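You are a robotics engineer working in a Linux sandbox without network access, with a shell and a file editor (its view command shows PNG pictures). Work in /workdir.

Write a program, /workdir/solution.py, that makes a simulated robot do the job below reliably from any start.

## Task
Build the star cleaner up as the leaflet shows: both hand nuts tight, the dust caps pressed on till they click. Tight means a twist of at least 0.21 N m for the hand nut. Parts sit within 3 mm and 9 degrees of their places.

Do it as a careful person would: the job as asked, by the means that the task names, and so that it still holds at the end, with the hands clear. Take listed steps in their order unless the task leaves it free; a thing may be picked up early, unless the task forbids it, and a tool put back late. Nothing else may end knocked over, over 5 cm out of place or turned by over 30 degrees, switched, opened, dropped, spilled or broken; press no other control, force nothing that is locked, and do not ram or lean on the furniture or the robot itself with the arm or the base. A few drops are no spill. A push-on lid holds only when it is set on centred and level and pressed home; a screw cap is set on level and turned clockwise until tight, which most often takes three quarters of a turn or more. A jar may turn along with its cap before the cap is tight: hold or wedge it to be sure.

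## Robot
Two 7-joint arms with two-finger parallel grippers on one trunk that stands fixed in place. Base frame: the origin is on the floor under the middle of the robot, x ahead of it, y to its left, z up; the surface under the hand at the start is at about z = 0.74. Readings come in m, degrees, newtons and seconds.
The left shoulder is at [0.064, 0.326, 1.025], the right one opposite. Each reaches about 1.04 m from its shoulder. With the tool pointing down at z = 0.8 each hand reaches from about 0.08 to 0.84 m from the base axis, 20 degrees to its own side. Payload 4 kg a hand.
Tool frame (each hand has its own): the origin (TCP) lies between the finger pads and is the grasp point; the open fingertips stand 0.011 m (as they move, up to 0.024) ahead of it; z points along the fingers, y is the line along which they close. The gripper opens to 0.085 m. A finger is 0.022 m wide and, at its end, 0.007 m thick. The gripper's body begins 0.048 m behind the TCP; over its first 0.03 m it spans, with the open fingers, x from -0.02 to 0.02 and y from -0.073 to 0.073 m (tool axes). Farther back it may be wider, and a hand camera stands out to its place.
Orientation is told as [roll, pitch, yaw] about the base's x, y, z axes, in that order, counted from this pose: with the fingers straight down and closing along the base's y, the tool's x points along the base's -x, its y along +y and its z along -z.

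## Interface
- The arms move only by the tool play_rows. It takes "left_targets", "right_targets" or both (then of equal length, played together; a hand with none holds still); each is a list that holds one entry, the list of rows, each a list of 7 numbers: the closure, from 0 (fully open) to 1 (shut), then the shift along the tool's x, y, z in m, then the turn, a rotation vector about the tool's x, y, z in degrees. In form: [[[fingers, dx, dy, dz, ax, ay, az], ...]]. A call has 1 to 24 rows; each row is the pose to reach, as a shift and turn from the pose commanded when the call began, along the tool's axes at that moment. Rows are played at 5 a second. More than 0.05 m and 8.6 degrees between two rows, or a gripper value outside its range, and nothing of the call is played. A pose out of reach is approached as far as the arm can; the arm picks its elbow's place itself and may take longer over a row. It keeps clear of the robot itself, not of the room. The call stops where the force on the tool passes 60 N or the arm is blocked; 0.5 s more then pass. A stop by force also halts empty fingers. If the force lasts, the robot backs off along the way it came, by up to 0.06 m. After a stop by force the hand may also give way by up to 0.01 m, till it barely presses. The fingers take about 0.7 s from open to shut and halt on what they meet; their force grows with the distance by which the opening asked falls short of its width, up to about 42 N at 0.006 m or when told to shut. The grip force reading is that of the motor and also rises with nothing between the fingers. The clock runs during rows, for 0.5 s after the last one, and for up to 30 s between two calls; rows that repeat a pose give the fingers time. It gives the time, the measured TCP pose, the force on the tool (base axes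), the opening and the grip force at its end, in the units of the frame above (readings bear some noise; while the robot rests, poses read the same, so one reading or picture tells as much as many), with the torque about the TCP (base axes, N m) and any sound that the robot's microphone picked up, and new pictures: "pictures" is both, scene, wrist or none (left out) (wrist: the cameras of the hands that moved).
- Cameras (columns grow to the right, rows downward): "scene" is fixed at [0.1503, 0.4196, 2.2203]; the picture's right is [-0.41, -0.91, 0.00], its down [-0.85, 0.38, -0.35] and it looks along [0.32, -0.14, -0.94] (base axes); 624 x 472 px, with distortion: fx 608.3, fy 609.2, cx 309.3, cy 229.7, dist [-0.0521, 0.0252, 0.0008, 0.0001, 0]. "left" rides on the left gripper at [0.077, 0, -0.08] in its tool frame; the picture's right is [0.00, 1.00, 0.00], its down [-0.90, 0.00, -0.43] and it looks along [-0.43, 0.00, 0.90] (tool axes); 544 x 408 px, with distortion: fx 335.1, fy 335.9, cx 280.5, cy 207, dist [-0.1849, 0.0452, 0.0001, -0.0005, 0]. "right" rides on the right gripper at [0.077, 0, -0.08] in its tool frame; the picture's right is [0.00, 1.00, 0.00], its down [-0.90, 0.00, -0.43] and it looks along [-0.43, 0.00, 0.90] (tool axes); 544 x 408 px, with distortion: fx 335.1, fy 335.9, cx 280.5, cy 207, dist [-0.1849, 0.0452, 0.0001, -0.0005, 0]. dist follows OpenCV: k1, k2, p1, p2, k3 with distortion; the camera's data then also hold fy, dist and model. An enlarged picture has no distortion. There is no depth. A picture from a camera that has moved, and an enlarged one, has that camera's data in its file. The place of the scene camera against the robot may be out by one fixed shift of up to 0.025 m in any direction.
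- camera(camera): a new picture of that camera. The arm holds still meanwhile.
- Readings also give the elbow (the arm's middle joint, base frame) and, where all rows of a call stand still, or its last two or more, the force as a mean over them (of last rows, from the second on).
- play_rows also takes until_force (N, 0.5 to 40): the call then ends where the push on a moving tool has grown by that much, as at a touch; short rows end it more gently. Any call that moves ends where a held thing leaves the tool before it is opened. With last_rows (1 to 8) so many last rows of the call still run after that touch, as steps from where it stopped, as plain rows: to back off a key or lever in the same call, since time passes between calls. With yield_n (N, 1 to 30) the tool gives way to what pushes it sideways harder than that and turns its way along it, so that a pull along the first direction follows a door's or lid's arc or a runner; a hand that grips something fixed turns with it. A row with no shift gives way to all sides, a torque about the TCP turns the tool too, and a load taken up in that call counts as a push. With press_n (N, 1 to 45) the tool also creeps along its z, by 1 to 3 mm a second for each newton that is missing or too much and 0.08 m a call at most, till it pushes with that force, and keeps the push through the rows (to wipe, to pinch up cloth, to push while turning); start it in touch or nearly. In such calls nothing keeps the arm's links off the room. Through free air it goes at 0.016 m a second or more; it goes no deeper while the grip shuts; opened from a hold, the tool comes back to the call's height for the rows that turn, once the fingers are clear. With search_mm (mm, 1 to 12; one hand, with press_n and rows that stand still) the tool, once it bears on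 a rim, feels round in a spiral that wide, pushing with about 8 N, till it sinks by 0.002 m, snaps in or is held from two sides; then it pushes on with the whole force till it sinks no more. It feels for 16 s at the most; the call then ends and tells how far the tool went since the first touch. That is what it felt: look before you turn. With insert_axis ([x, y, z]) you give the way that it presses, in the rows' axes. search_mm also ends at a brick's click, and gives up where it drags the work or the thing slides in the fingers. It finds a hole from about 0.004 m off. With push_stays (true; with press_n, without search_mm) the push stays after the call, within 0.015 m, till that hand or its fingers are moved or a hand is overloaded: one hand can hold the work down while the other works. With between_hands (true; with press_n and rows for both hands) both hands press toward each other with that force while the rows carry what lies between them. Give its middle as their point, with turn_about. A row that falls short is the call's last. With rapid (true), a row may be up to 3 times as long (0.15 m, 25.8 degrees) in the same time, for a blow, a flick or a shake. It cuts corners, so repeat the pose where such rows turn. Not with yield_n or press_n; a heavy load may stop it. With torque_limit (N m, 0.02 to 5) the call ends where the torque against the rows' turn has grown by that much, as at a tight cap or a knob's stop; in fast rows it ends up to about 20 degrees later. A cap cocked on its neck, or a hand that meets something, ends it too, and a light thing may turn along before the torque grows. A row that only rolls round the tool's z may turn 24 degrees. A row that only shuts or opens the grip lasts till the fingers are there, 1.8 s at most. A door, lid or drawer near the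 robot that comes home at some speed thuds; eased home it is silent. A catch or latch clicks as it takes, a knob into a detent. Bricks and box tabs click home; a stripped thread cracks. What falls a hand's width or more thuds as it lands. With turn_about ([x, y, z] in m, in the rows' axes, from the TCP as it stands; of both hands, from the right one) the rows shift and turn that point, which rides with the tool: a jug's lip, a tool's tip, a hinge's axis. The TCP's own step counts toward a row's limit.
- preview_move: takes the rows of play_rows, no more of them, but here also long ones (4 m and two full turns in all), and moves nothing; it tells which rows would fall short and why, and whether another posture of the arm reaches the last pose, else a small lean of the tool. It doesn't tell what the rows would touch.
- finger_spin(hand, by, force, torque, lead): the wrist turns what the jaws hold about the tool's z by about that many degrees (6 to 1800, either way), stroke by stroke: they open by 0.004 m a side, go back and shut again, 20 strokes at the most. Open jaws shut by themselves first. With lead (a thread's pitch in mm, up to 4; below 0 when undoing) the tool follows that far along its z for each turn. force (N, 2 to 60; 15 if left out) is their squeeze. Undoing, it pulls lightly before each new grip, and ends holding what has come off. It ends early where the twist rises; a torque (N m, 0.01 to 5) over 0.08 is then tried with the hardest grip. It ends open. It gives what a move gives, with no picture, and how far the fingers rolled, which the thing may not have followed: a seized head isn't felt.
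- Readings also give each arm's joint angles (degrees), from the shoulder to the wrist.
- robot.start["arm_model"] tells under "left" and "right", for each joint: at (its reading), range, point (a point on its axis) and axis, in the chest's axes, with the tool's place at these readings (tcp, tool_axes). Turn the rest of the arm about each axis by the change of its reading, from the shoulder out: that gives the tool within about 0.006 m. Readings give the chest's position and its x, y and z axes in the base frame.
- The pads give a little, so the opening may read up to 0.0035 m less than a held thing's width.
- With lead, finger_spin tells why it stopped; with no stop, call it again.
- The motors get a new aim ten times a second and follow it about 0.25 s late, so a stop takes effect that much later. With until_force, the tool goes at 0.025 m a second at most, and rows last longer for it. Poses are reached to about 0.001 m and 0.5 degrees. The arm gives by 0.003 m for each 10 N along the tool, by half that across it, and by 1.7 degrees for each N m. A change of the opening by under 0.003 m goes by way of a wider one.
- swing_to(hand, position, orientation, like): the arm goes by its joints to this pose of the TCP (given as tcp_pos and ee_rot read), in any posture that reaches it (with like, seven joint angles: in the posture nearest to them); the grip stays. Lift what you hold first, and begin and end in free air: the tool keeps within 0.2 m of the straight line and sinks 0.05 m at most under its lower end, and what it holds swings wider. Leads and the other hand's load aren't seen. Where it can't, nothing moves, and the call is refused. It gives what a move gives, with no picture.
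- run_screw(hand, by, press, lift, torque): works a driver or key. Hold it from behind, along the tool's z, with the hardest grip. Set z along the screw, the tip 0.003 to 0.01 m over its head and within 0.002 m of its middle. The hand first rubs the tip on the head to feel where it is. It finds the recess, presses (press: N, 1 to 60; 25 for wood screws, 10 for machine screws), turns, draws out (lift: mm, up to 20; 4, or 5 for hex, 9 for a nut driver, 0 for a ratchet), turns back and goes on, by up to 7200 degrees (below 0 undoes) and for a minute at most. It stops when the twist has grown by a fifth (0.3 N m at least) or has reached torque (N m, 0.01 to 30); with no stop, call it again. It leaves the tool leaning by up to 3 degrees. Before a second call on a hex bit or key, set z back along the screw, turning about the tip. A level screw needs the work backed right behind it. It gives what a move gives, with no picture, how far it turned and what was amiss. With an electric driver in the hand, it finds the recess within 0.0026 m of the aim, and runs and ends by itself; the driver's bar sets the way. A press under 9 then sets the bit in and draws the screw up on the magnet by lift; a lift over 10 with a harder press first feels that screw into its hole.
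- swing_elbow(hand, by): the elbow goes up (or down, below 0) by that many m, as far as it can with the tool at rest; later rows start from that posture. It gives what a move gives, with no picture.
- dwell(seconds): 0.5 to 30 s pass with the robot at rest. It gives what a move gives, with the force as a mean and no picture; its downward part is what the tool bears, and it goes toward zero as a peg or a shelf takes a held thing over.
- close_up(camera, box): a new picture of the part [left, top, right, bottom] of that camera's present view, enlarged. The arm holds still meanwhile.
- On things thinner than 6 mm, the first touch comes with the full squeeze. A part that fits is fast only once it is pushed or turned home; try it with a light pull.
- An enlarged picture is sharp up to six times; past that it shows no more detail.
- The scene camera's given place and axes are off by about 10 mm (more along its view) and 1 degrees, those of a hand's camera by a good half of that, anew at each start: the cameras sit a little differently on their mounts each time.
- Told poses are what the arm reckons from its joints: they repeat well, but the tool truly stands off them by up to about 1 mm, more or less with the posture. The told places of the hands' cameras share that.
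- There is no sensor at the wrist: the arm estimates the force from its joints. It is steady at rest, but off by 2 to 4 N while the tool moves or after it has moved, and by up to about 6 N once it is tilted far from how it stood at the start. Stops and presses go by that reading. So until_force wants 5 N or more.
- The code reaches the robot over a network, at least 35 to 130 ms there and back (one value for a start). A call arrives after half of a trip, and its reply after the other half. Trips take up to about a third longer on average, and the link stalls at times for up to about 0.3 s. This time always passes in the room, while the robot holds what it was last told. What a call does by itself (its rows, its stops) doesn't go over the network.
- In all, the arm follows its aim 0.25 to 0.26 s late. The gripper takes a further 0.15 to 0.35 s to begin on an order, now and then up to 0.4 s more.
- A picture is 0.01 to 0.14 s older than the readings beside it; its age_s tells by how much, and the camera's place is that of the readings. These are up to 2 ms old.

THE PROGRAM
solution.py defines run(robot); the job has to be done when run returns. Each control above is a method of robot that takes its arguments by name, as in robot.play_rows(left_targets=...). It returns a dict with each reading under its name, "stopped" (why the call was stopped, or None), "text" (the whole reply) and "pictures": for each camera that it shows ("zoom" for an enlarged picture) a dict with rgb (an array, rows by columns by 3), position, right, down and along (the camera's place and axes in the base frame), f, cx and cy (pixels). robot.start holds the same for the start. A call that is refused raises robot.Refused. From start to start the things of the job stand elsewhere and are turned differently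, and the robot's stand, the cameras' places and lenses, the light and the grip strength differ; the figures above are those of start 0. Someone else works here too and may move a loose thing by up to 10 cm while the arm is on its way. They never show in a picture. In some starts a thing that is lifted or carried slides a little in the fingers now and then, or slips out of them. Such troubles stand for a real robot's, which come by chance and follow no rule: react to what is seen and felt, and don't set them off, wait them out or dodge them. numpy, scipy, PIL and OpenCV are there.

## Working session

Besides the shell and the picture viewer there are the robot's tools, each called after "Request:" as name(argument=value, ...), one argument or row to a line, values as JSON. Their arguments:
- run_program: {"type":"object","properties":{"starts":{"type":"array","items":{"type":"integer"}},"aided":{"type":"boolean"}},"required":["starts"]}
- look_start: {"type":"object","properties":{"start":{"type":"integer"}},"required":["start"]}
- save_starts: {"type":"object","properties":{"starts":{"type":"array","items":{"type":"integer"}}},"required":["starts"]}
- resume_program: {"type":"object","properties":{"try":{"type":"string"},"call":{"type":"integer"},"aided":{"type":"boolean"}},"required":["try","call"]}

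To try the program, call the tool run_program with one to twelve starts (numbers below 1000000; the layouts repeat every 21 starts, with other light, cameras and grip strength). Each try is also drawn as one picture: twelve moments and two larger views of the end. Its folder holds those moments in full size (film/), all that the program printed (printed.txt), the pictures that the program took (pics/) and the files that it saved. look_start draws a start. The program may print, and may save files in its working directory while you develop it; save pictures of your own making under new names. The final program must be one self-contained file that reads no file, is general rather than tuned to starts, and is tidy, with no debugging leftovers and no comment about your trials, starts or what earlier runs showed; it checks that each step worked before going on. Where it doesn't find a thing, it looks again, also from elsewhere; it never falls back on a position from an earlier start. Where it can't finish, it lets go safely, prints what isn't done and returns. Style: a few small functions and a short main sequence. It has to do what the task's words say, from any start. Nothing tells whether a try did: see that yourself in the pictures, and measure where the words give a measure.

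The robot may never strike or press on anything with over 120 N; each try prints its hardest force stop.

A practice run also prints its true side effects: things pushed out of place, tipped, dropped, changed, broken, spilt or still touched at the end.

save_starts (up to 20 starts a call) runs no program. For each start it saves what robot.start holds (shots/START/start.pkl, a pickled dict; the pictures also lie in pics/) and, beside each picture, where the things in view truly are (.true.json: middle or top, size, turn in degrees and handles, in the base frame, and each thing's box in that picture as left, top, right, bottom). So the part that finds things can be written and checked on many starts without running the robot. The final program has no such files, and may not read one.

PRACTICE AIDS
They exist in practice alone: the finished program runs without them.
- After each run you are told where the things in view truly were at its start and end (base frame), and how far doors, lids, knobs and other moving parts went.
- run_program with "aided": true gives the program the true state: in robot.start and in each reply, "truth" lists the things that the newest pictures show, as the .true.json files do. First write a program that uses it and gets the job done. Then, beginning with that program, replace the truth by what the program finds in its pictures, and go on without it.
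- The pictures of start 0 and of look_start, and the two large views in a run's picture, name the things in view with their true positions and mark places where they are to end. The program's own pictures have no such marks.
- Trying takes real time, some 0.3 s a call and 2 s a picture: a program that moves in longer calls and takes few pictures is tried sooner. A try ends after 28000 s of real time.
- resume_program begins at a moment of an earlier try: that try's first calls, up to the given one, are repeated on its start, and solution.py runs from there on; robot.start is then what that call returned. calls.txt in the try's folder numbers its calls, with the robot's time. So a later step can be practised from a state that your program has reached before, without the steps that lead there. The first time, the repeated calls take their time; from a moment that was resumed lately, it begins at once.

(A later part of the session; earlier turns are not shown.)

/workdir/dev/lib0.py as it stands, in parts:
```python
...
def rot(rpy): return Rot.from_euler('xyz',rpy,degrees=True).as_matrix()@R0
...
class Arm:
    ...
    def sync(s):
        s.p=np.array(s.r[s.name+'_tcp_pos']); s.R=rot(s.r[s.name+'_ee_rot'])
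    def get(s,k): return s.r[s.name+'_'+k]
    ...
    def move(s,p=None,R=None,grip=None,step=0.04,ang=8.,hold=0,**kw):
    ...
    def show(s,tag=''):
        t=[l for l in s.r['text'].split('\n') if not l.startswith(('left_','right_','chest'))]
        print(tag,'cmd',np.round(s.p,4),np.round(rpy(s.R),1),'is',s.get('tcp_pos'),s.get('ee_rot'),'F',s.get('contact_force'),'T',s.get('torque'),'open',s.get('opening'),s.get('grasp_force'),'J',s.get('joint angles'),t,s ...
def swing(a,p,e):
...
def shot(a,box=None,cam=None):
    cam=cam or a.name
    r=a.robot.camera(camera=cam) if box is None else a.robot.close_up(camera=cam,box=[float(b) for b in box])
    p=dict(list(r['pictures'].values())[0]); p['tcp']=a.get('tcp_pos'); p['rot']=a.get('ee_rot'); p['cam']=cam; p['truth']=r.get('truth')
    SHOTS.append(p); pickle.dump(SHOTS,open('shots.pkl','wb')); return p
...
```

View /workdir/dev/m1.png

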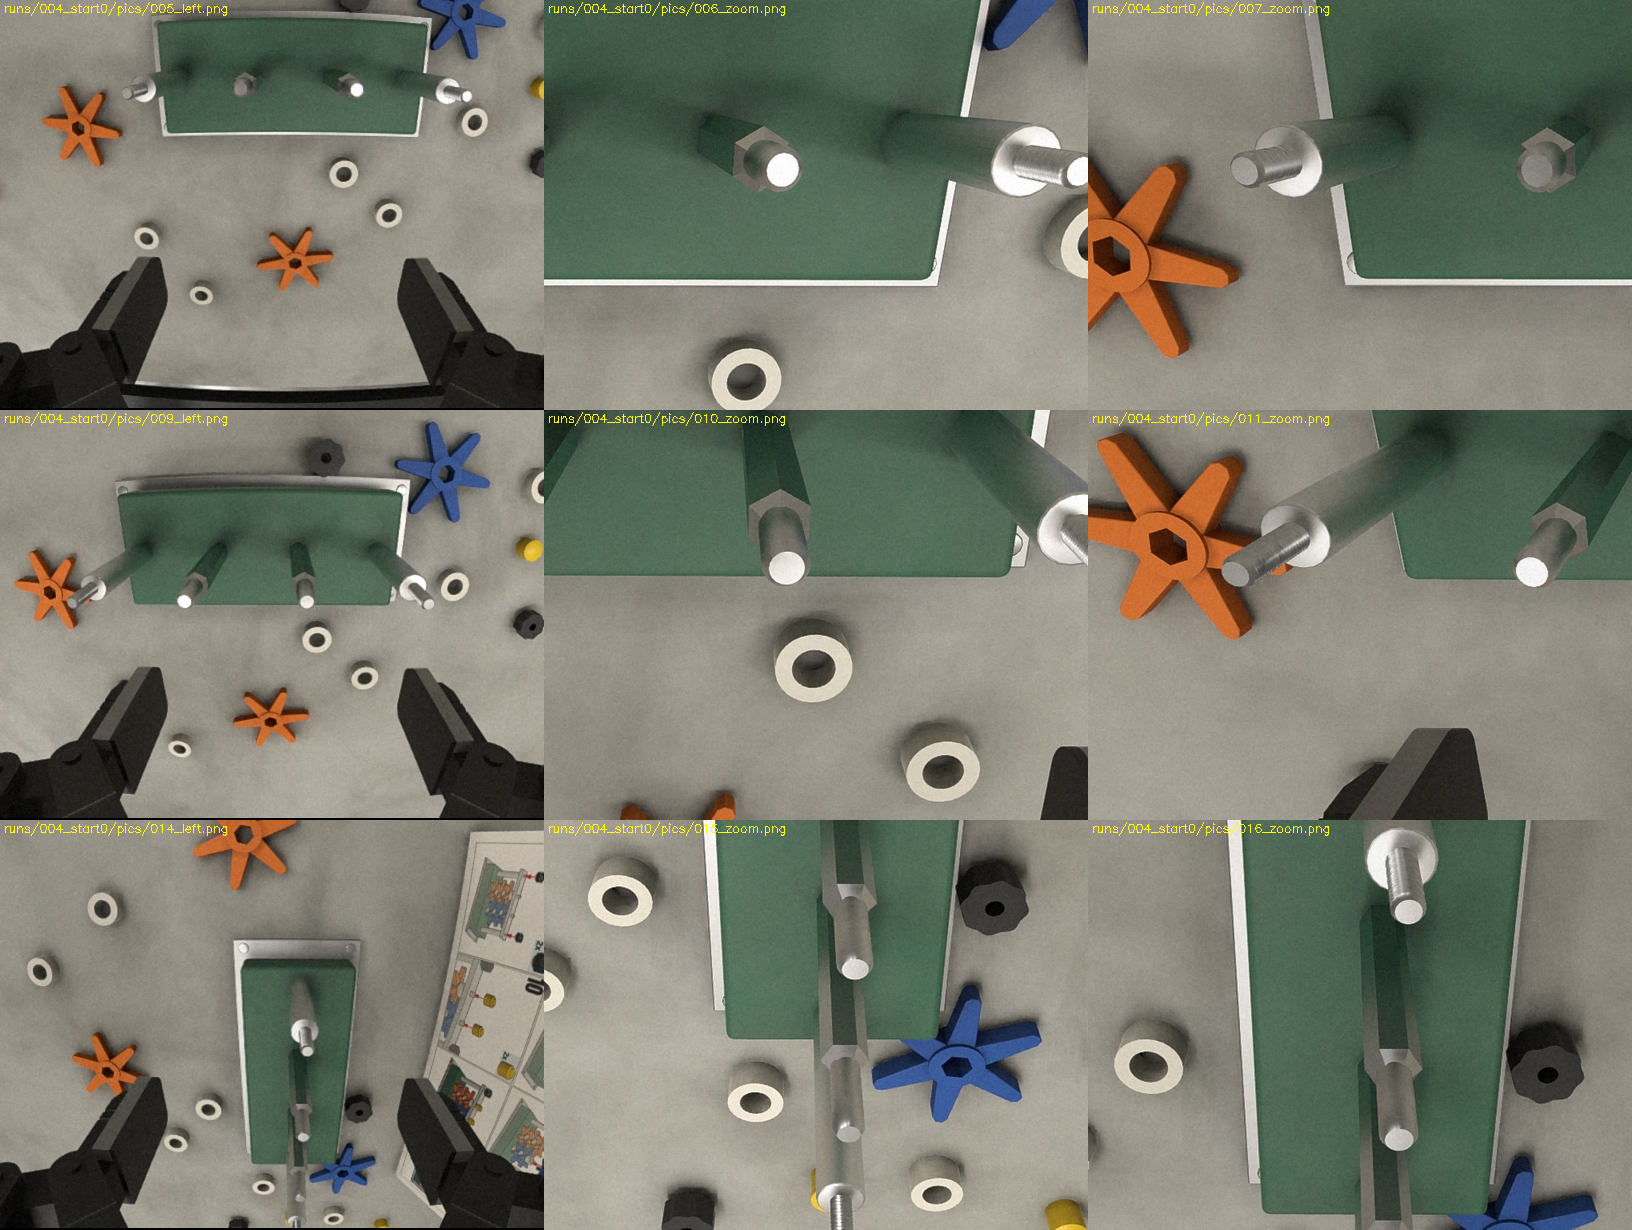

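View /workdir/dev/m2.png

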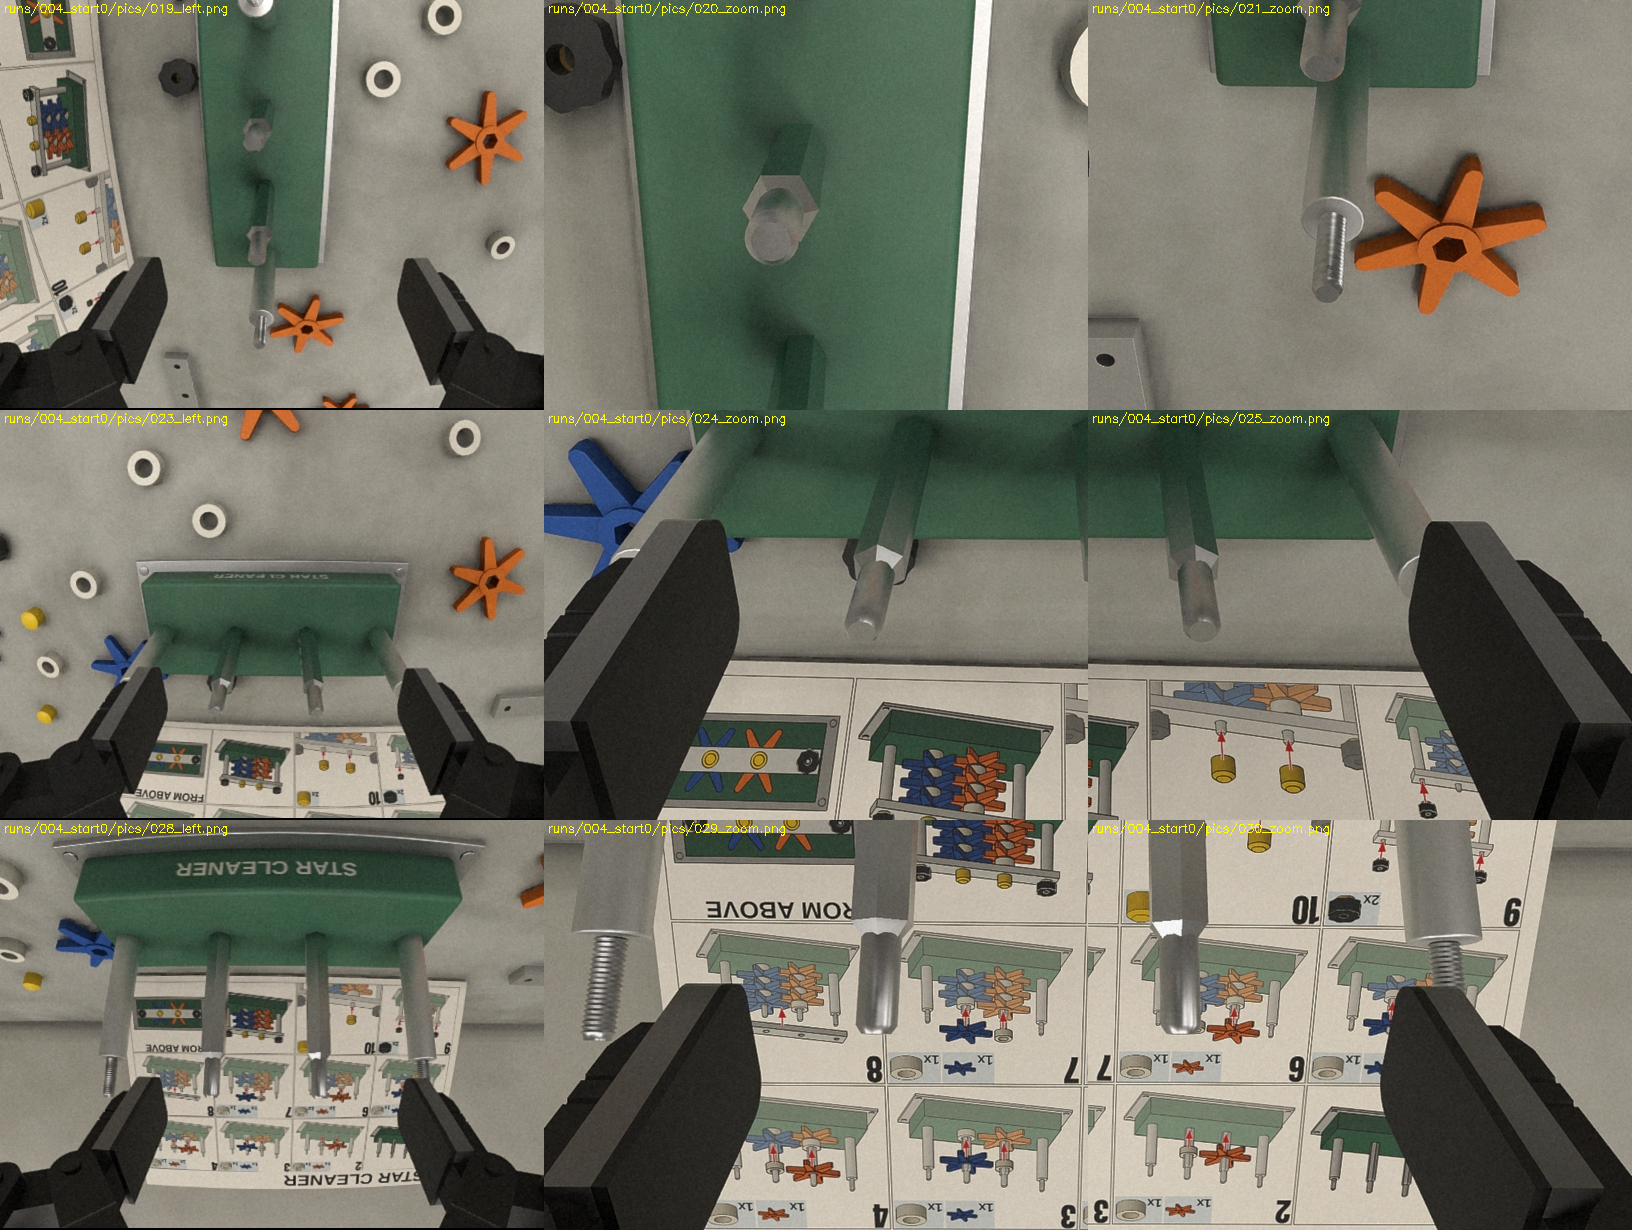

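View /workdir/dev/m3.png

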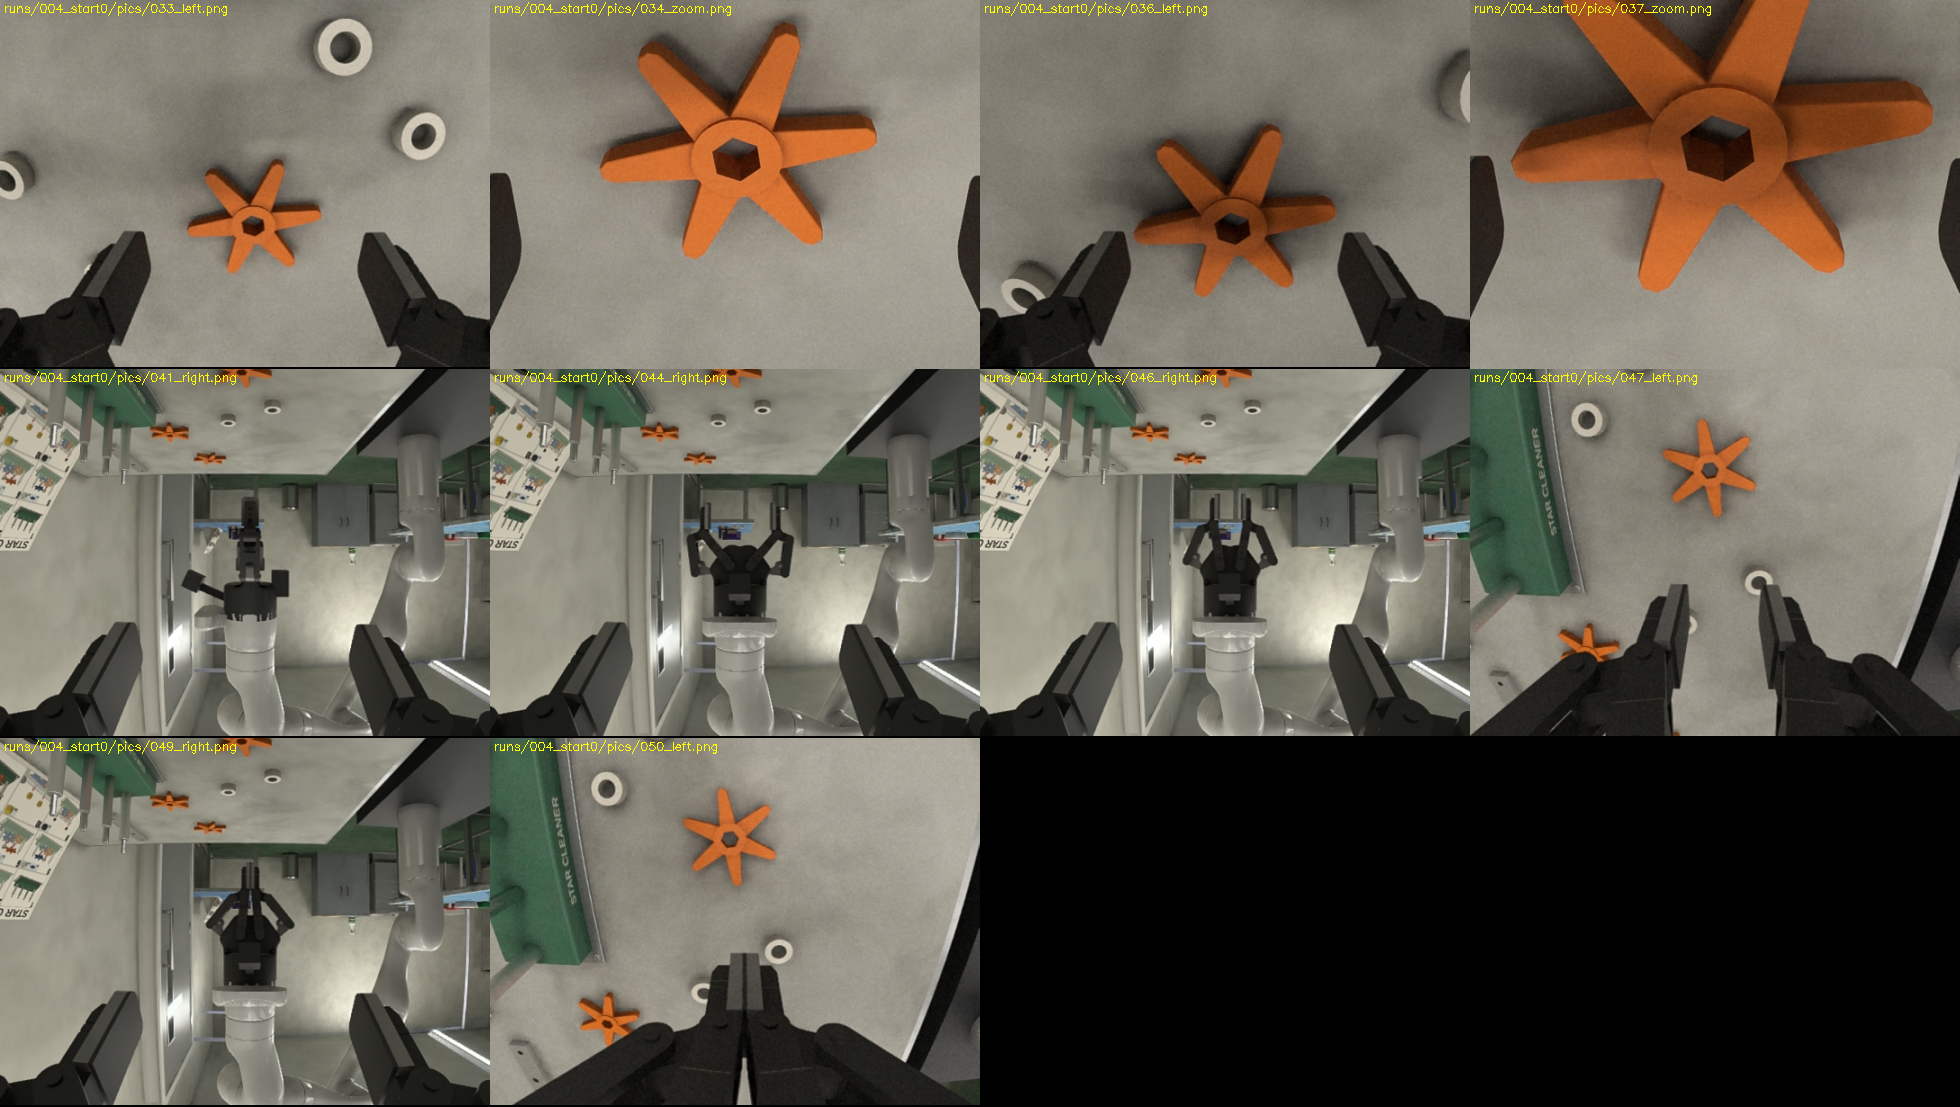

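```bash
cd /workdir; cat > dev/geo.py <<'EOF'
import numpy as np, cv2, pickle
from scipy.spatial.transform import Rotation as Rot
from scipy.optimize import least_squares
from scipy.ndimage import map_coordinates, gaussian_filter1d
np.set_printoptions(precision=4,suppress=True,linewidth=160)
def pose(c,corr):
    A=np.array([c['right'],c['down'],c['along']]); U,_,V=np.linalg.svd(A); A=U@V
    return np.array(c['position'])+A.T@corr[:3], Rot.from_rotvec(corr[3:6]).as_matrix().T@A
def proj(c,P,corr=np.zeros(6)):
    p,A=pose(c,corr); Q=(np.asarray(P,float)-p)@A.T
    x,y=Q[...,0]/Q[...,2],Q[...,1]/Q[...,2]
    k1,k2,p1,p2,k3=c.get('dist',[0]*5); r=x*x+y*y; g=1+r*(k1+r*(k2+r*k3))
    return np.stack([c['cx']+c['f']*(x*g+2*p1*x*y+p2*(r+2*x*x)),c['cy']+c.get('fy',c['f'])*(y*g+p1*(r+2*y*y)+2*p2*x*y)],-1)
def sample(c,P,corr=np.zeros(6)):
    uv=proj(c,P,corr).astype('f4')
    return cv2.remap(c['rgb'].astype('f4'),uv[...,0],uv[...,1],cv2.INTER_CUBIC)
def ortho(c,ctr,half,res,corr=np.zeros(6)):
    g=np.arange(half,-half,-res); X,Y=np.meshgrid(g+ctr[0],g+ctr[1],indexing='ij')
    return sample(c,np.stack([X,Y,np.full_like(X,ctr[2])],-1),corr)
def ringfit(c,ctr,corr,ro=0.015,ri=0.0085):
    ctr=np.array(ctr,float)
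    o=ortho(c,ctr,0.03,0.0005,corr).mean(-1); g=np.arange(0.03,-0.03,-0.0005)
    t=np.arange(-36,37)*0.0005; r=np.hypot(*np.meshgrid(t,t)); T=((r<ro)&(r>ri)).astype('f4')
    m=cv2.matchTemplate(o,T,cv2.TM_CCOEFF_NORMED); i,j=np.unravel_index(m.argmax(),m.shape)
    ctr[:2]+=g[i+36],g[j+36]; sc=m.max()
    a=np.linspace(0,2*np.pi,48,endpoint=False); n=np.stack([np.cos(a),np.sin(a),0*a],-1); s=np.arange(-0.002,0.00201,0.00005)
    for it in range(2):
        A=[];b=[]
        for k,(rr,sg) in enumerate(((ro,-1),(ri,1))):
            pr=sample(c,ctr+n[:,None]*(rr+s)[None,:,None],corr).mean(-1); d=sg*gaussian_filter1d(pr,4,order=1,axis=1)
            e=s[d.argmax(1)]; A.append(np.c_[n[:,:2],np.full(48,k==0),np.full(48,k==1)]); b.append(e)
        A=np.vstack(A);b=np.hstack(b); x=least_squares(lambda x:(A@x-b)*1e3,np.zeros(4),loss='soft_l1',f_scale=0.1,x_scale=1e-3).x
        ctr[:2]+=x[:2]
    return ctr,sc,x[2]+ro,x[3]+ri,np.median(np.abs(A@x-b))
if __name__=='__main__':
    S=pickle.load(open('runs/004_start0/shots.pkl','rb'))
    rings=np.array([(0.635, -0.112), (0.496, 0.249), (0.412, 0.192), (0.575, 0.024), (0.738, -0.189), (0.527, -0.031)]); rings=np.c_[rings,np.full(6,0.754)]
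    corr=np.zeros(6)
    for it in range(2):
        obs=[]
        for i,c in enumerate(S):
            if c['cam']!='left': continue
            for j,r in enumerate(rings):
                uv=proj(c,r+np.array([[.02,0,0],[-.02,0,0],[0,.02,0],[0,-.02,0]]),corr)
                if (uv>0).all() and (uv<[544,408]).all() and (r-c['position'])@c['along']>0.75*np.linalg.norm(r-c['position']):
                    ctr,sc,ro,ri,res=ringfit(c,r,corr)
                    if sc>0.6 and res<2e-4:
                        obs.append((i,j,proj(c,ctr,corr)))
                        if it: print(i,j,'zoom' if 'dist' not in c else '    ',(ctr-r)*1e3,round(sc,2),np.array([ro,ri,res])*1e3)
        def f(x): 
            P=np.c_[x[6:18].reshape(6,2),np.full(6,x[18])]
            return np.hstack([(proj(S[i],P[j],x[:6])-uv)*335/S[i]['f'] for i,j,uv in obs]+[(x[6:18]-rings[:,:2].ravel())*1])
        r=least_squares(f,np.r_[corr,rings[:,:2].ravel(),0.754],loss='soft_l1',f_scale=0.5,x_scale=1e-3); corr=r.x[:6]
        print('corr mm',corr[:3]*1e3,'deg',np.degrees(corr[3:]),'z',r.x[18],'rms',r.fun.std()); print((r.x[6:18].reshape(6,2)-rings[:,:2]).T*1e3)
        rings[:,:2]=r.x[6:18].reshape(6,2)
        if it:
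            for (i,j,uv),e in zip(obs,r.fun[:-12].reshape(-1,2)): print(i,j,e,end=' | ')
    np.save('dev/corr004.npy',corr)
EOF
python3 dev/geo.py
```

```text
corr mm [ -0.4253  25.1548 -43.9577] deg [ 0.2026 -0.1151 -0.2537] z 0.7996049357171461 rms 0.18923057608049593
[[ 0.9515  0.0214  0.4511  0.8016  1.6195  0.4694]
 [-0.7411 -0.1603 -0.3937 -0.0415 -1.424  -0.8149]]
corr mm [ -0.4253  25.1548 -43.9577] deg [ 0.2026 -0.1151 -0.2537] z 0.754 rms 0.0
[[0. 0. 0. 0. 0. 0.]
 [0. 0. 0. 0. 0. 0.]]
```

```bash
cd /workdir; sed -i 's/np.full(6,x\[18\])/np.full(6,0.754)/' dev/geo.py; python3 dev/geo.py
```

```text
corr mm [-0.4288  5.4656 -2.661 ] deg [ 0.2056 -0.1146 -0.2582] z 0.754 rms 0.19459109332549096
[[ 1.0938  0.2109  0.6579  0.9423  1.7062  0.6542]
 [-0.6266 -0.2994 -0.4796 -0.0189 -1.3045 -0.751 ]]
0 0      [0.1206 0.1554 0.    ] 0.85 [15.1044  8.2656  0.1283]
0 1      [0.4257 0.024  0.    ] 0.81 [15.036   8.2365  0.1566]
0 2      [0.4816 0.0832 0.    ] 0.81 [14.9728  8.0927  0.1887]
0 3      [0.297  0.1852 0.    ] 0.84 [15.0672  8.2561  0.0939]
0 5      [0.3558 0.1176 0.    ] 0.82 [15.053   8.2534  0.1536]
3 0      [0.0194 0.1581 0.    ] 0.84 [15.1257  8.2791  0.1119]
3 3      [0.3345 0.016  0.    ] 0.84 [15.0629  8.2199  0.0941]
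3 5      [0.3492 0.1225 0.    ] 0.8 [14.9685  8.1342  0.1132]
4 3 zoom [-0.2567 -0.4356  0.    ] 0.85 [15.0555  8.4536  0.013 ]
4 5 zoom [-0.2728 -0.4852  0.    ] 0.83 [15.0486  8.4522  0.0431]
6 1      [-0.0715 -0.0167  0.    ] 0.82 [15.0321  8.3281  0.0882]
6 2      [-0.0061  0.1437  0.    ] 0.81 [15.0151  8.2253  0.0962]
6 3      [-0.3223 -0.0259  0.    ] 0.81 [15.1072  8.2379  0.1407]
7 0 zoom [-0.0164 -1.2581  0.    ] 0.85 [15.1031  8.4292  0.0419]
7 3 zoom [ 0.0577 -0.6135  0.    ] 0.83 [15.0733  8.4369  0.0336]
7 4 zoom [ 0.0422 -1.2709  0.    ] 0.82 [15.1258  8.4408  0.0471]
8 3 zoom [ 0.0898 -0.7145  0.    ] 0.83 [15.0778  8.448   0.0272]
9 2      [-0.0428 -0.0482  0.    ] 0.79 [15.07    8.2066  0.1454]
9 3      [-0.0139  0.2299  0.    ] 0.87 [15.064   8.323   0.0761]
12 0      [-0.1407 -0.0079  0.    ] 0.86 [15.0825  8.3382  0.1073]
12 1      [-0.0835 -0.0398  0.    ] 0.85 [15.0546  8.3754  0.0742]
12 3      [-0.0976  0.0214  0.    ] 0.88 [15.1084  8.3039  0.0734]
12 4      [-0.1438  0.4719  0.    ] 0.83 [15.0645  8.3157  0.1582]
12 5      [-0.0022  0.0971  0.    ] 0.86 [15.0677  8.3253  0.0777]
18 3      [-0.0577  0.0462  0.    ] 0.88 [15.1104  8.4573  0.0435]
18 5      [-0.1464 -0.1163  0.    ] 0.82 [15.1198  8.4226  0.0333]
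25 2      [-0.1369 -0.0842  0.    ] 0.64 [15.0758  8.3918  0.1471]
25 3      [0.046  0.0654 0.    ] 0.9 [15.0998  8.3942  0.074 ]
27 2      [-0.0936 -0.1697  0.    ] 0.85 [15.0871  8.3246  0.0969]
27 3      [0.0612 0.0488 0.    ] 0.9 [15.0831  8.3976  0.0666]
corr mm [-0.4309  5.5934 -2.6588] deg [ 0.2306 -0.1163 -0.2471] z 0.754 rms 0.1907076273709348
[[-0.0438  0.0187 -0.0217 -0.0192 -0.1278 -0.0708]
 [-0.0183  0.0483  0.0152 -0.0058  0.064  -0.0612]]
0 0 [0.0957 0.1471] | 0 1 [0.0537 0.3596] | 0 2 [0.1185 0.3745] | 0 3 [0.1605 0.2993] | 0 5 [0.1153 0.3498] | 3 0 [0.1484 0.0411] | 3 3 [0.0212 0.3176] | 3 5 [0.146  0.3267] | 4 3 [-0.391  -0.1897] | 4 5 [-0.3387 -0.1379] | 6 1 [ 0.0927 -0.0306] | 6 2 [0.0355 0.1783] | 6 3 [0.2764 0.047 ] | 7 0 [-0.0028 -0.5617] | 7 3 [-0.0986 -0.3689] | 7 4 [ 0.0155 -0.5037] | 8 3 [-0.1355 -0.4396] | 9 2 [-0.0005  0.0275] | 9 3 [ 0.0042 -0.294 ] | 12 0 [0.0246 0.1407] | 12 1 [0.0141 0.1157] | 12 3 [-0.0221  0.1137] | 12 4 [-0.2697  0.07  ] | 12 5 [-0.1691 -0.0249] | 18 3 [ 0.0693 -0.1826] | 18 5 [-0.0707 -0.2613] | 25 2 [-0.1042  0.0962] | 25 3 [ 0.0761 -0.0566] | 27 2 [-0.065   0.1726] | 27 3 [ 0.0955 -0.0372] | 
```

```bash
cd /workdir; sed -i "s/c\['cx'\]+c\['f'\]/c['cx']-0.5+c['f']/; s/c\['cy'\]+c.get/c['cy']-0.5+c.get/" dev/geo.py; python3 dev/geo.py | tail -4
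```

```text
corr mm [-0.5013  5.3261 -2.6545] deg [ 0.2623 -0.1738 -0.2802] z 0.754 rms 0.1300157064038917
[[ 0.0136  0.0124  0.0079 -0.003  -0.0081  0.0182]
 [ 0.0299  0.0034  0.0336 -0.0034 -0.0674 -0.0179]]
0 0 [0.0777 0.129 ] | 0 1 [0.0137 0.2302] | 0 3 [0.0643 0.2312] | 0 5 [0.0131 0.2472] | 3 0 [0.0976 0.0223] | 3 2 [-0.0597  0.3202] | 3 3 [-0.1284  0.2472] | 3 5 [0.0127 0.2216] | 4 3 [-0.2085  0.0547] | 4 5 [-0.1354  0.0829] | 6 1 [ 0.0602 -0.0485] | 6 2 [-0.0215  0.1017] | 6 3 [ 0.1625 -0.0874] | 7 0 [ 0.1247 -0.3585] | 7 3 [ 0.0855 -0.2195] | 7 4 [ 0.18   -0.3037] | 8 3 [ 0.061  -0.2819] | 9 2 [0.0278 0.0032] | 9 3 [-0.0623 -0.2388] | 12 0 [0.0084 0.0138] | 12 1 [-0.0372  0.0754] | 12 3 [-0.0218  0.1033] | 12 4 [-0.1895 -0.1117] | 12 5 [-0.1395  0.0531] | 18 3 [ 0.096  -0.0463] | 18 5 [-0.0205 -0.2288] | 25 2 [-0.1061 -0.0115] | 25 3 [ 0.0501 -0.0819] | 27 2 [-0.0721  0.0668] | 27 3 [ 0.0565 -0.0371] | 
```

```bash
cd /workdir; cat > dev/tri.py <<'EOF'
from geo import *
S=pickle.load(open('runs/004_start0/shots.pkl','rb')); corr=np.load('dev/corr004.npy')
names='005 006 007 009 010 011 014 015 016 019 020 021 023 024 025 028 029 030 033 034 036 037 041 044 046 047 049 050'.split()
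C=dict(zip(names,S))
def tri(obs):
    r=least_squares(lambda P:np.hstack([proj(C[k],P,corr)-uv for k,uv in obs]),[0.67,0.09,0.85],x_scale=1e-3); return r.x,np.abs(r.fun).max().round(1)
def onz(k,uv,z): return least_squares(lambda P:proj(C[k],np.r_[P,z],corr)-uv,[0.67,0.09],x_scale=1e-3).x
def onx(k,uv,x): return least_squares(lambda P:proj(C[k],np.r_[x,P],corr)-uv,[0.09,0.85],x_scale=1e-3).x
if __name__=='__main__':
  print('pin B top',tri([('006',(783-544,169)),('010',(787-544,567-410)),('015',(848-544,1133-820)),('020',(771-544,241))]))
  print('pin A top',tri([('007',(1536-1088,168)),('011',(1533-1088,571-410)),('016',(1399-1088,1139-820)),('021',(1323-1088,67))]))
  print('stud L top',tri([('007',(1244-1088,169)),('011',(1235-1088,573-410)),('016',(1408-1088,911-820)),('021',(1327-1088,291))]))
  print('stud R top',tri([('006',(1081-544,171)),('005',(467,96)),('009',(428,604-410))]))
  print('shoulder L',tri([('007',(1288-1088,161)),('011',(1296-1088,537-410)),('016',(1402-1088,858-820)),('021',(1332-1088,219))]))
  print('green corner',tri([('006',(930-544,277)),('010',(1008-544,573-410)),('015',(729-544,1036-820))]))
EOF
cd /workdir; PYTHONPATH=dev python3 dev/tri.py
```

```text
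Traceback (most recent call last):
  File "/workdir/dev/tri.py", line 1, in <module>
    from geo import *
  File "/workdir/dev/geo.py", line 1, in <module>
    import numpy as np, cv2, pickle
ModuleNotFoundError: No module named 'cv2'
```

```bash
cd /workdir; echo $PYTHONPATH; python3 dev/tri.py
```

```text
pin B top (array([0.6747, 0.0467, 0.889 ]), np.float64(1.6))
pin A top (array([0.6747, 0.1127, 0.889 ]), np.float64(3.1))
stud L top (array([0.6747, 0.18  , 0.8908]), np.float64(1.8))
stud R top (array([ 0.675 , -0.0201,  0.8918]), np.float64(0.6))
shoulder L (array([0.6746, 0.1801, 0.8654]), np.float64(1.7))
green corner (array([ 0.6264, -0.038 ,  0.7769]), np.float64(0.3))
```

```bash
cd /workdir; cat > dev/t1.py <<'EOF'
from tri import *
def plane(c,o,u,v,nu,nv,res,grid=0.005):
    a=np.arange(nu)*res; b=np.arange(nv)*res
    P=np.array(o)+a[None,:,None]*np.array(u)+b[:,None,None]*np.array(v)
    im=np.clip(sample(c,P,corr),0,255).astype('u1')[...,::-1].copy()
    ov=im.copy()
    for k in range(0,nu,int(round(grid/res))): cv2.line(ov,(k,0),(k,nv),(255,255,0),1)
    for k in range(0,nv,int(round(grid/res))): cv2.line(ov,(0,k),(nu,k),(255,255,0),1)
    return cv2.addWeighted(im,0.8,ov,0.2,0)
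if __name__=='__main__':
  a=plane(C['029'],[0.6747,0.06,0.9],[0,-1,0],[0,0,-1],1000,600,0.0001)
  b=plane(C['028'],[0.6747,0.22,0.9],[0,-1,0],[0,0,-1],1120,680,0.00025,0.01)[:600,:1000]
  c=plane(C['037'],[0.463+.051,0.073+.05,0.754],[0,-1,0],[-1,0,0],800,800,0.000125)
  d=plane(C['005'],[0.6747+.07,0.08+.15,0.777],[0,-1,0],[-1,0,0],1000,500,0.0003,0.03)
  M=np.zeros((1400,1800,3),'u1'); M[:600,:1000]=a; M[600:1200,:1000]=b; M[:800,1000:]=c; M[800:1300,1000:]=d[:,:800]
  cv2.imwrite('dev/m1.png',M)
EOF
python3 dev/t1.py
```

```text
(no output)
```

View /workdir/dev/m1.png

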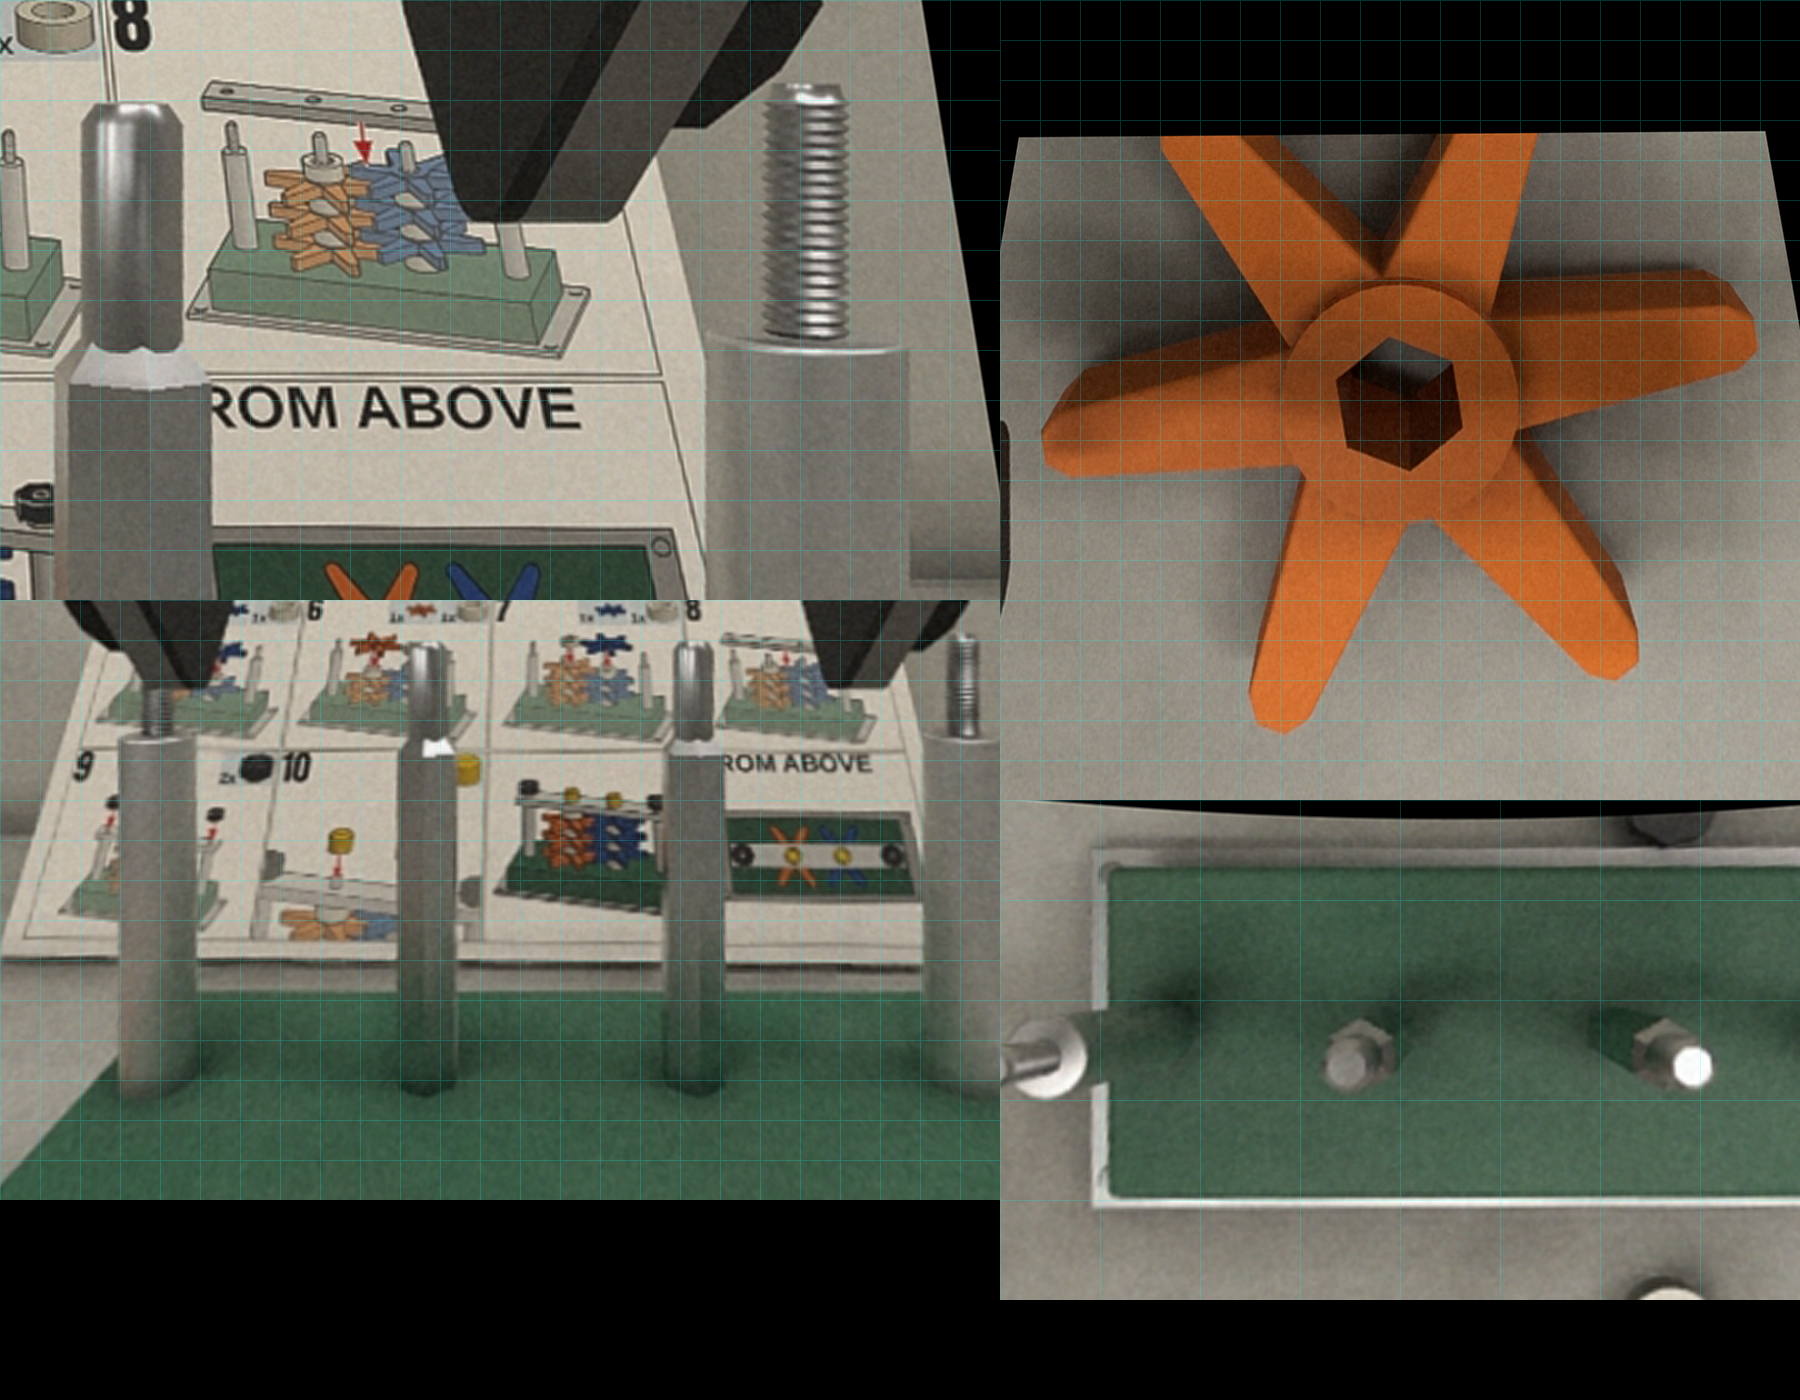

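```bash
cd /workdir; cat >> dev/lib0.py <<'EOF'
def go(a,p=None,e=None,w=None,hold=1,fine=False,tag='',**kw):
    a.sync()
    p=a.p if p is None else np.array(p,float); R=a.R if e is None else rot(e)
    g=None if w is None else float(np.clip(1-w/0.0855,0,1))
    a.move(p,R,g,hold=hold,**kw)
    if fine:
        a.sync(); a.move(p,R,hold=1)
    a.show(tag); return a.r
EOF
cat dev/lib0.py > solution.py; cat >> solution.py <<'EOF'
def hand(L): 
    return shot(L,[140,170,420,380])
def run(robot):
    L=Arm(robot,'left'); Rr=Arm(robot,'right')
    t=time.time()
    swing(Rr,[0.35,-0.4,1.1],[0,0,180])
    swing(L,[0.464,0.073,0.85],[0,0,99])
    go(L,[0.464,0.073,0.762],[0,0,99],w=0.075,fine=True); hand(L)
    go(L,w=0,hold=3,tag='grip'); hand(L)
    go(L,[0.464,0.073,0.93],tag='lift'); hand(L)
    A=[0.6747,0.1127]; B=[0.6747,0.0467]
    go(L,A+[0.92],[0,0,90],fine=True); hand(L); shot(L)
    go(L,A+[0.846],[0,0,90],until_force=8,step=0.01,tag='ins'); hand(L); print(L.r['text'])
    go(L,w=0.07,hold=3,tag='rel'); hand(L)
    go(L,A+[0.93]); shot(L)
    # ring
    go(L,[0.576,0.024,0.93],[0,0,90],w=0.05)
    go(L,[0.576,0.024,0.766],[0,0,90],fine=True); hand(L)
    go(L,w=0,hold=3,tag='grip'); hand(L)
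    go(L,[0.576,0.024,0.93],tag='lift')
    go(L,B+[0.925],[0,0,90],fine=True); hand(L)
    go(L,B+[0.846],[0,0,90],until_force=8,step=0.01,tag='ins'); hand(L)
    go(L,w=0.045,hold=3,tag='rel'); hand(L)
    go(L,B+[0.93]); shot(L)
    print(L.r.get('truth'))
    print(time.time()-t)
EOF
```

```text
(no output)
```

Request:
run_program(
  starts=[0],
  aided=true,
)

```text
start 0: the program ran to its end; ended at 47 s after 35 calls; force stops 0; side effects: none; picture: runs/005_start0/film.png
truly, at the start (base frame, m): orange star wheel middle [0.463, 0.073, 0.747], turned 159.0 degrees; spacer ring middle [0.635, -0.112, 0.747], turned 141.0 degrees; blue star wheel middle [0.704, -0.299, 0.747], turned 157.0 degrees; spacer ring middle [0.496, 0.249, 0.747], turned 98.0 degrees; orange star wheel middle [0.628, 0.305, 0.747], turned 17.0 degrees; spacer ring middle [0.412, 0.192, 0.747], turned 22.0 degrees; blue star wheel middle [0.741, -0.084, 0.747], turned 23.0 degrees; spacer ring middle [0.575, 0.024, 0.747], turned -41.0 degrees; orange star wheel middle [0.566, 0.496, 0.747], turned 8.0 degrees; spacer ring middle [0.738, -0.189, 0.747], turned -17.0 degrees; blue star wheel middle [0.57, -0.341, 0.747], turned -158.0 degrees; spacer ring middle [0.527, -0.031, 0.747], turned 83.0 degrees; bridge bar middle [0.797, 0.485, 0.746], turned -89.0 degrees; hand nut middle [0.748, 0.024, 0.749], turned -96.0 degrees; dust cap middle [0.676, -0.192, 0.749], turned -104.0 degrees; hand nut middle [0.593, -0.216, 0.749], turned 67.0 degrees
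truly, at the end (base frame, m): orange star wheel middle [0.674, 0.113, 0.787], turned 150.0 degrees; spacer ring middle [0.635, -0.112, 0.747], turned 141.0 degrees; blue star wheel middle [0.704, -0.299, 0.747], turned 157.0 degrees; spacer ring middle [0.496, 0.249, 0.747], turned 98.0 degrees; orange star wheel middle [0.628, 0.305, 0.747], turned 17.0 degrees; spacer ring middle [0.412, 0.192, 0.747], turned 22.0 degrees; blue star wheel middle [0.741, -0.084, 0.747], turned 23.0 degrees; spacer ring middle [0.674, 0.047, 0.787], turned -29.0 degrees; orange star wheel middle [0.566, 0.496, 0.747], turned 8.0 degrees; spacer ring middle [0.738, -0.189, 0.747], turned -17.0 degrees; blue star wheel middle [0.57, -0.341, 0.747], turned -158.0 degrees; spacer ring middle [0.527, -0.031, 0.747], turned 83.0 degrees; bridge bar middle [0.797, 0.485, 0.746], turned -89.0 degrees; hand nut middle [0.748, 0.024, 0.749], turned -96.0 degrees; dust cap middle [0.676, -0.192, 0.749], turned -104.0 degrees; hand nut middle [0.593, -0.216, 0.749], turned 67.0 degrees
.3, 1.4, -1.4] T [-0.04, -0.11, 0.11] open 0.0449 0.1 J [18.9, 61.7, -27.0, 29.2, 23.6, 91.9, 58.0] ['t: 47.3', "left joints allow a turn about the tool's z of: [120.0, -240.0]"] None
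[{'name': 'orange star wheel', 'centre': [0.674, 0.113, 0.787], 'size': [0.092, 0.082, 0.014], 'yaw': 150.0, 'tilt': 0, 'foot_top_z': [0.78, 0.794]}, {'name': 'spacer ring', 'centre': [0.635, -0.112, 0.747], 'size': [0.03, 0.03, 0.014], 'yaw': 141.0, 'tilt': 0, 'foot_top_z': [0.74, 0.754]}, {'name': 'blue star wheel', 'centre': [0.704, -0.299, 0.747], 'size': [0.092, 0.082, 0.014], 'yaw': 157.0, 'tilt': 0, 'foot_top_z': [0.74, 0.754]}, {'name': 'spacer ring', 'centre': [0.496, 0.249, 0.747], 'size': [0.03, 0.03, 0.014], 'yaw': 98.0, 'tilt': 0, 'foot_top_z': [0.74, 0.754]}, {'name': 'orange star wheel', 'centre': [0.628, 0.305, 0.747], 'size': [0.092, 0.082, 0.014], 'yaw': 17.0, 'tilt': 0, 'foot_top_z': [0.74, 0.754]}, {'name': 'spacer ring', 'centre': [0.412, 0.192, 0.747], 'size': [0.03, 0.03, 0.014], 'yaw': 22.0, 'tilt': 0, 'foot_top_z': [0.74, 0.754]}, {'name': 'blue star wheel', 'centre': [0.741, -0.084, 0.747], 'size': [0.092, 0.082, 0.014], 'yaw': 23.0, 'tilt': 0, 'foot_top_z': [0.74, 0.754]}, {'name': 'spacer ring', 'centre': [0.674, 0.047, 0.787], 'size': [0.03, 0.03, 0.014], 'yaw': -29.0, 'tilt': 0, 'foot_top_z': [0.78, 0.794]}, {'name': 'orange star wheel', 'centre': [0.566, 0.496, 0.747], 'size': [0.092, 0.082, 0.014], 'yaw': 8.0, 'tilt': 0, 'foot_top_z': [0.74, 0.754]}, {'name': 'spacer ring', 'centre': [0.738, -0.189, 0.747], 'size': [0.03, 0.03, 0.014], 'yaw': -17.0, 'tilt': 0, 'foot_top_z': [0.74, 0.754]}, {'name': 'blue star wheel', 'centre': [0.57, -0.341, 0.747], 'size': [0.092, 0.082, 0.014], 'yaw': -158.0, 'tilt': 0, 'foot_top_z': [0.74, 0.754]}, {'name': 'spacer ring', 'centre': [0.527, -0.031, 0.747], 'size': [0.03, 0.03, 0.014], 'yaw': 83.0, 'tilt': 0, 'foot_top_z': [0.74, 0.754]}, {'name': 'bridge bar', 'centre': [0.797, 0.485, 0.746], 'size': [0.232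, 0.032, 0.012], 'yaw': -89.0, 'tilt': 0, 'foot_top_z': [0.74, 0.752]}, {'name': 'hand nut', 'centre': [0.748, 0.024, 0.749], 'size': [0.032, 0.032, 0.019], 'yaw': -96.0, 'tilt': 0, 'foot_top_z': [0.74, 0.759]}, {'name': 'dust cap', 'centre': [0.676, -0.192, 0.749], 'size': [0.022, 0.022, 0.018], 'yaw': -104.0, 'tilt': 0, 'foot_top_z': [0.74, 0.758]}, {'name': 'hand nut', 'centre': [0.593, -0.216, 0.749], 'size': [0.032, 0.032, 0.019], 'yaw': 67.0, 'tilt': 0, 'foot_top_z': [0.74, 0.759]}]
48.73857235908508
```

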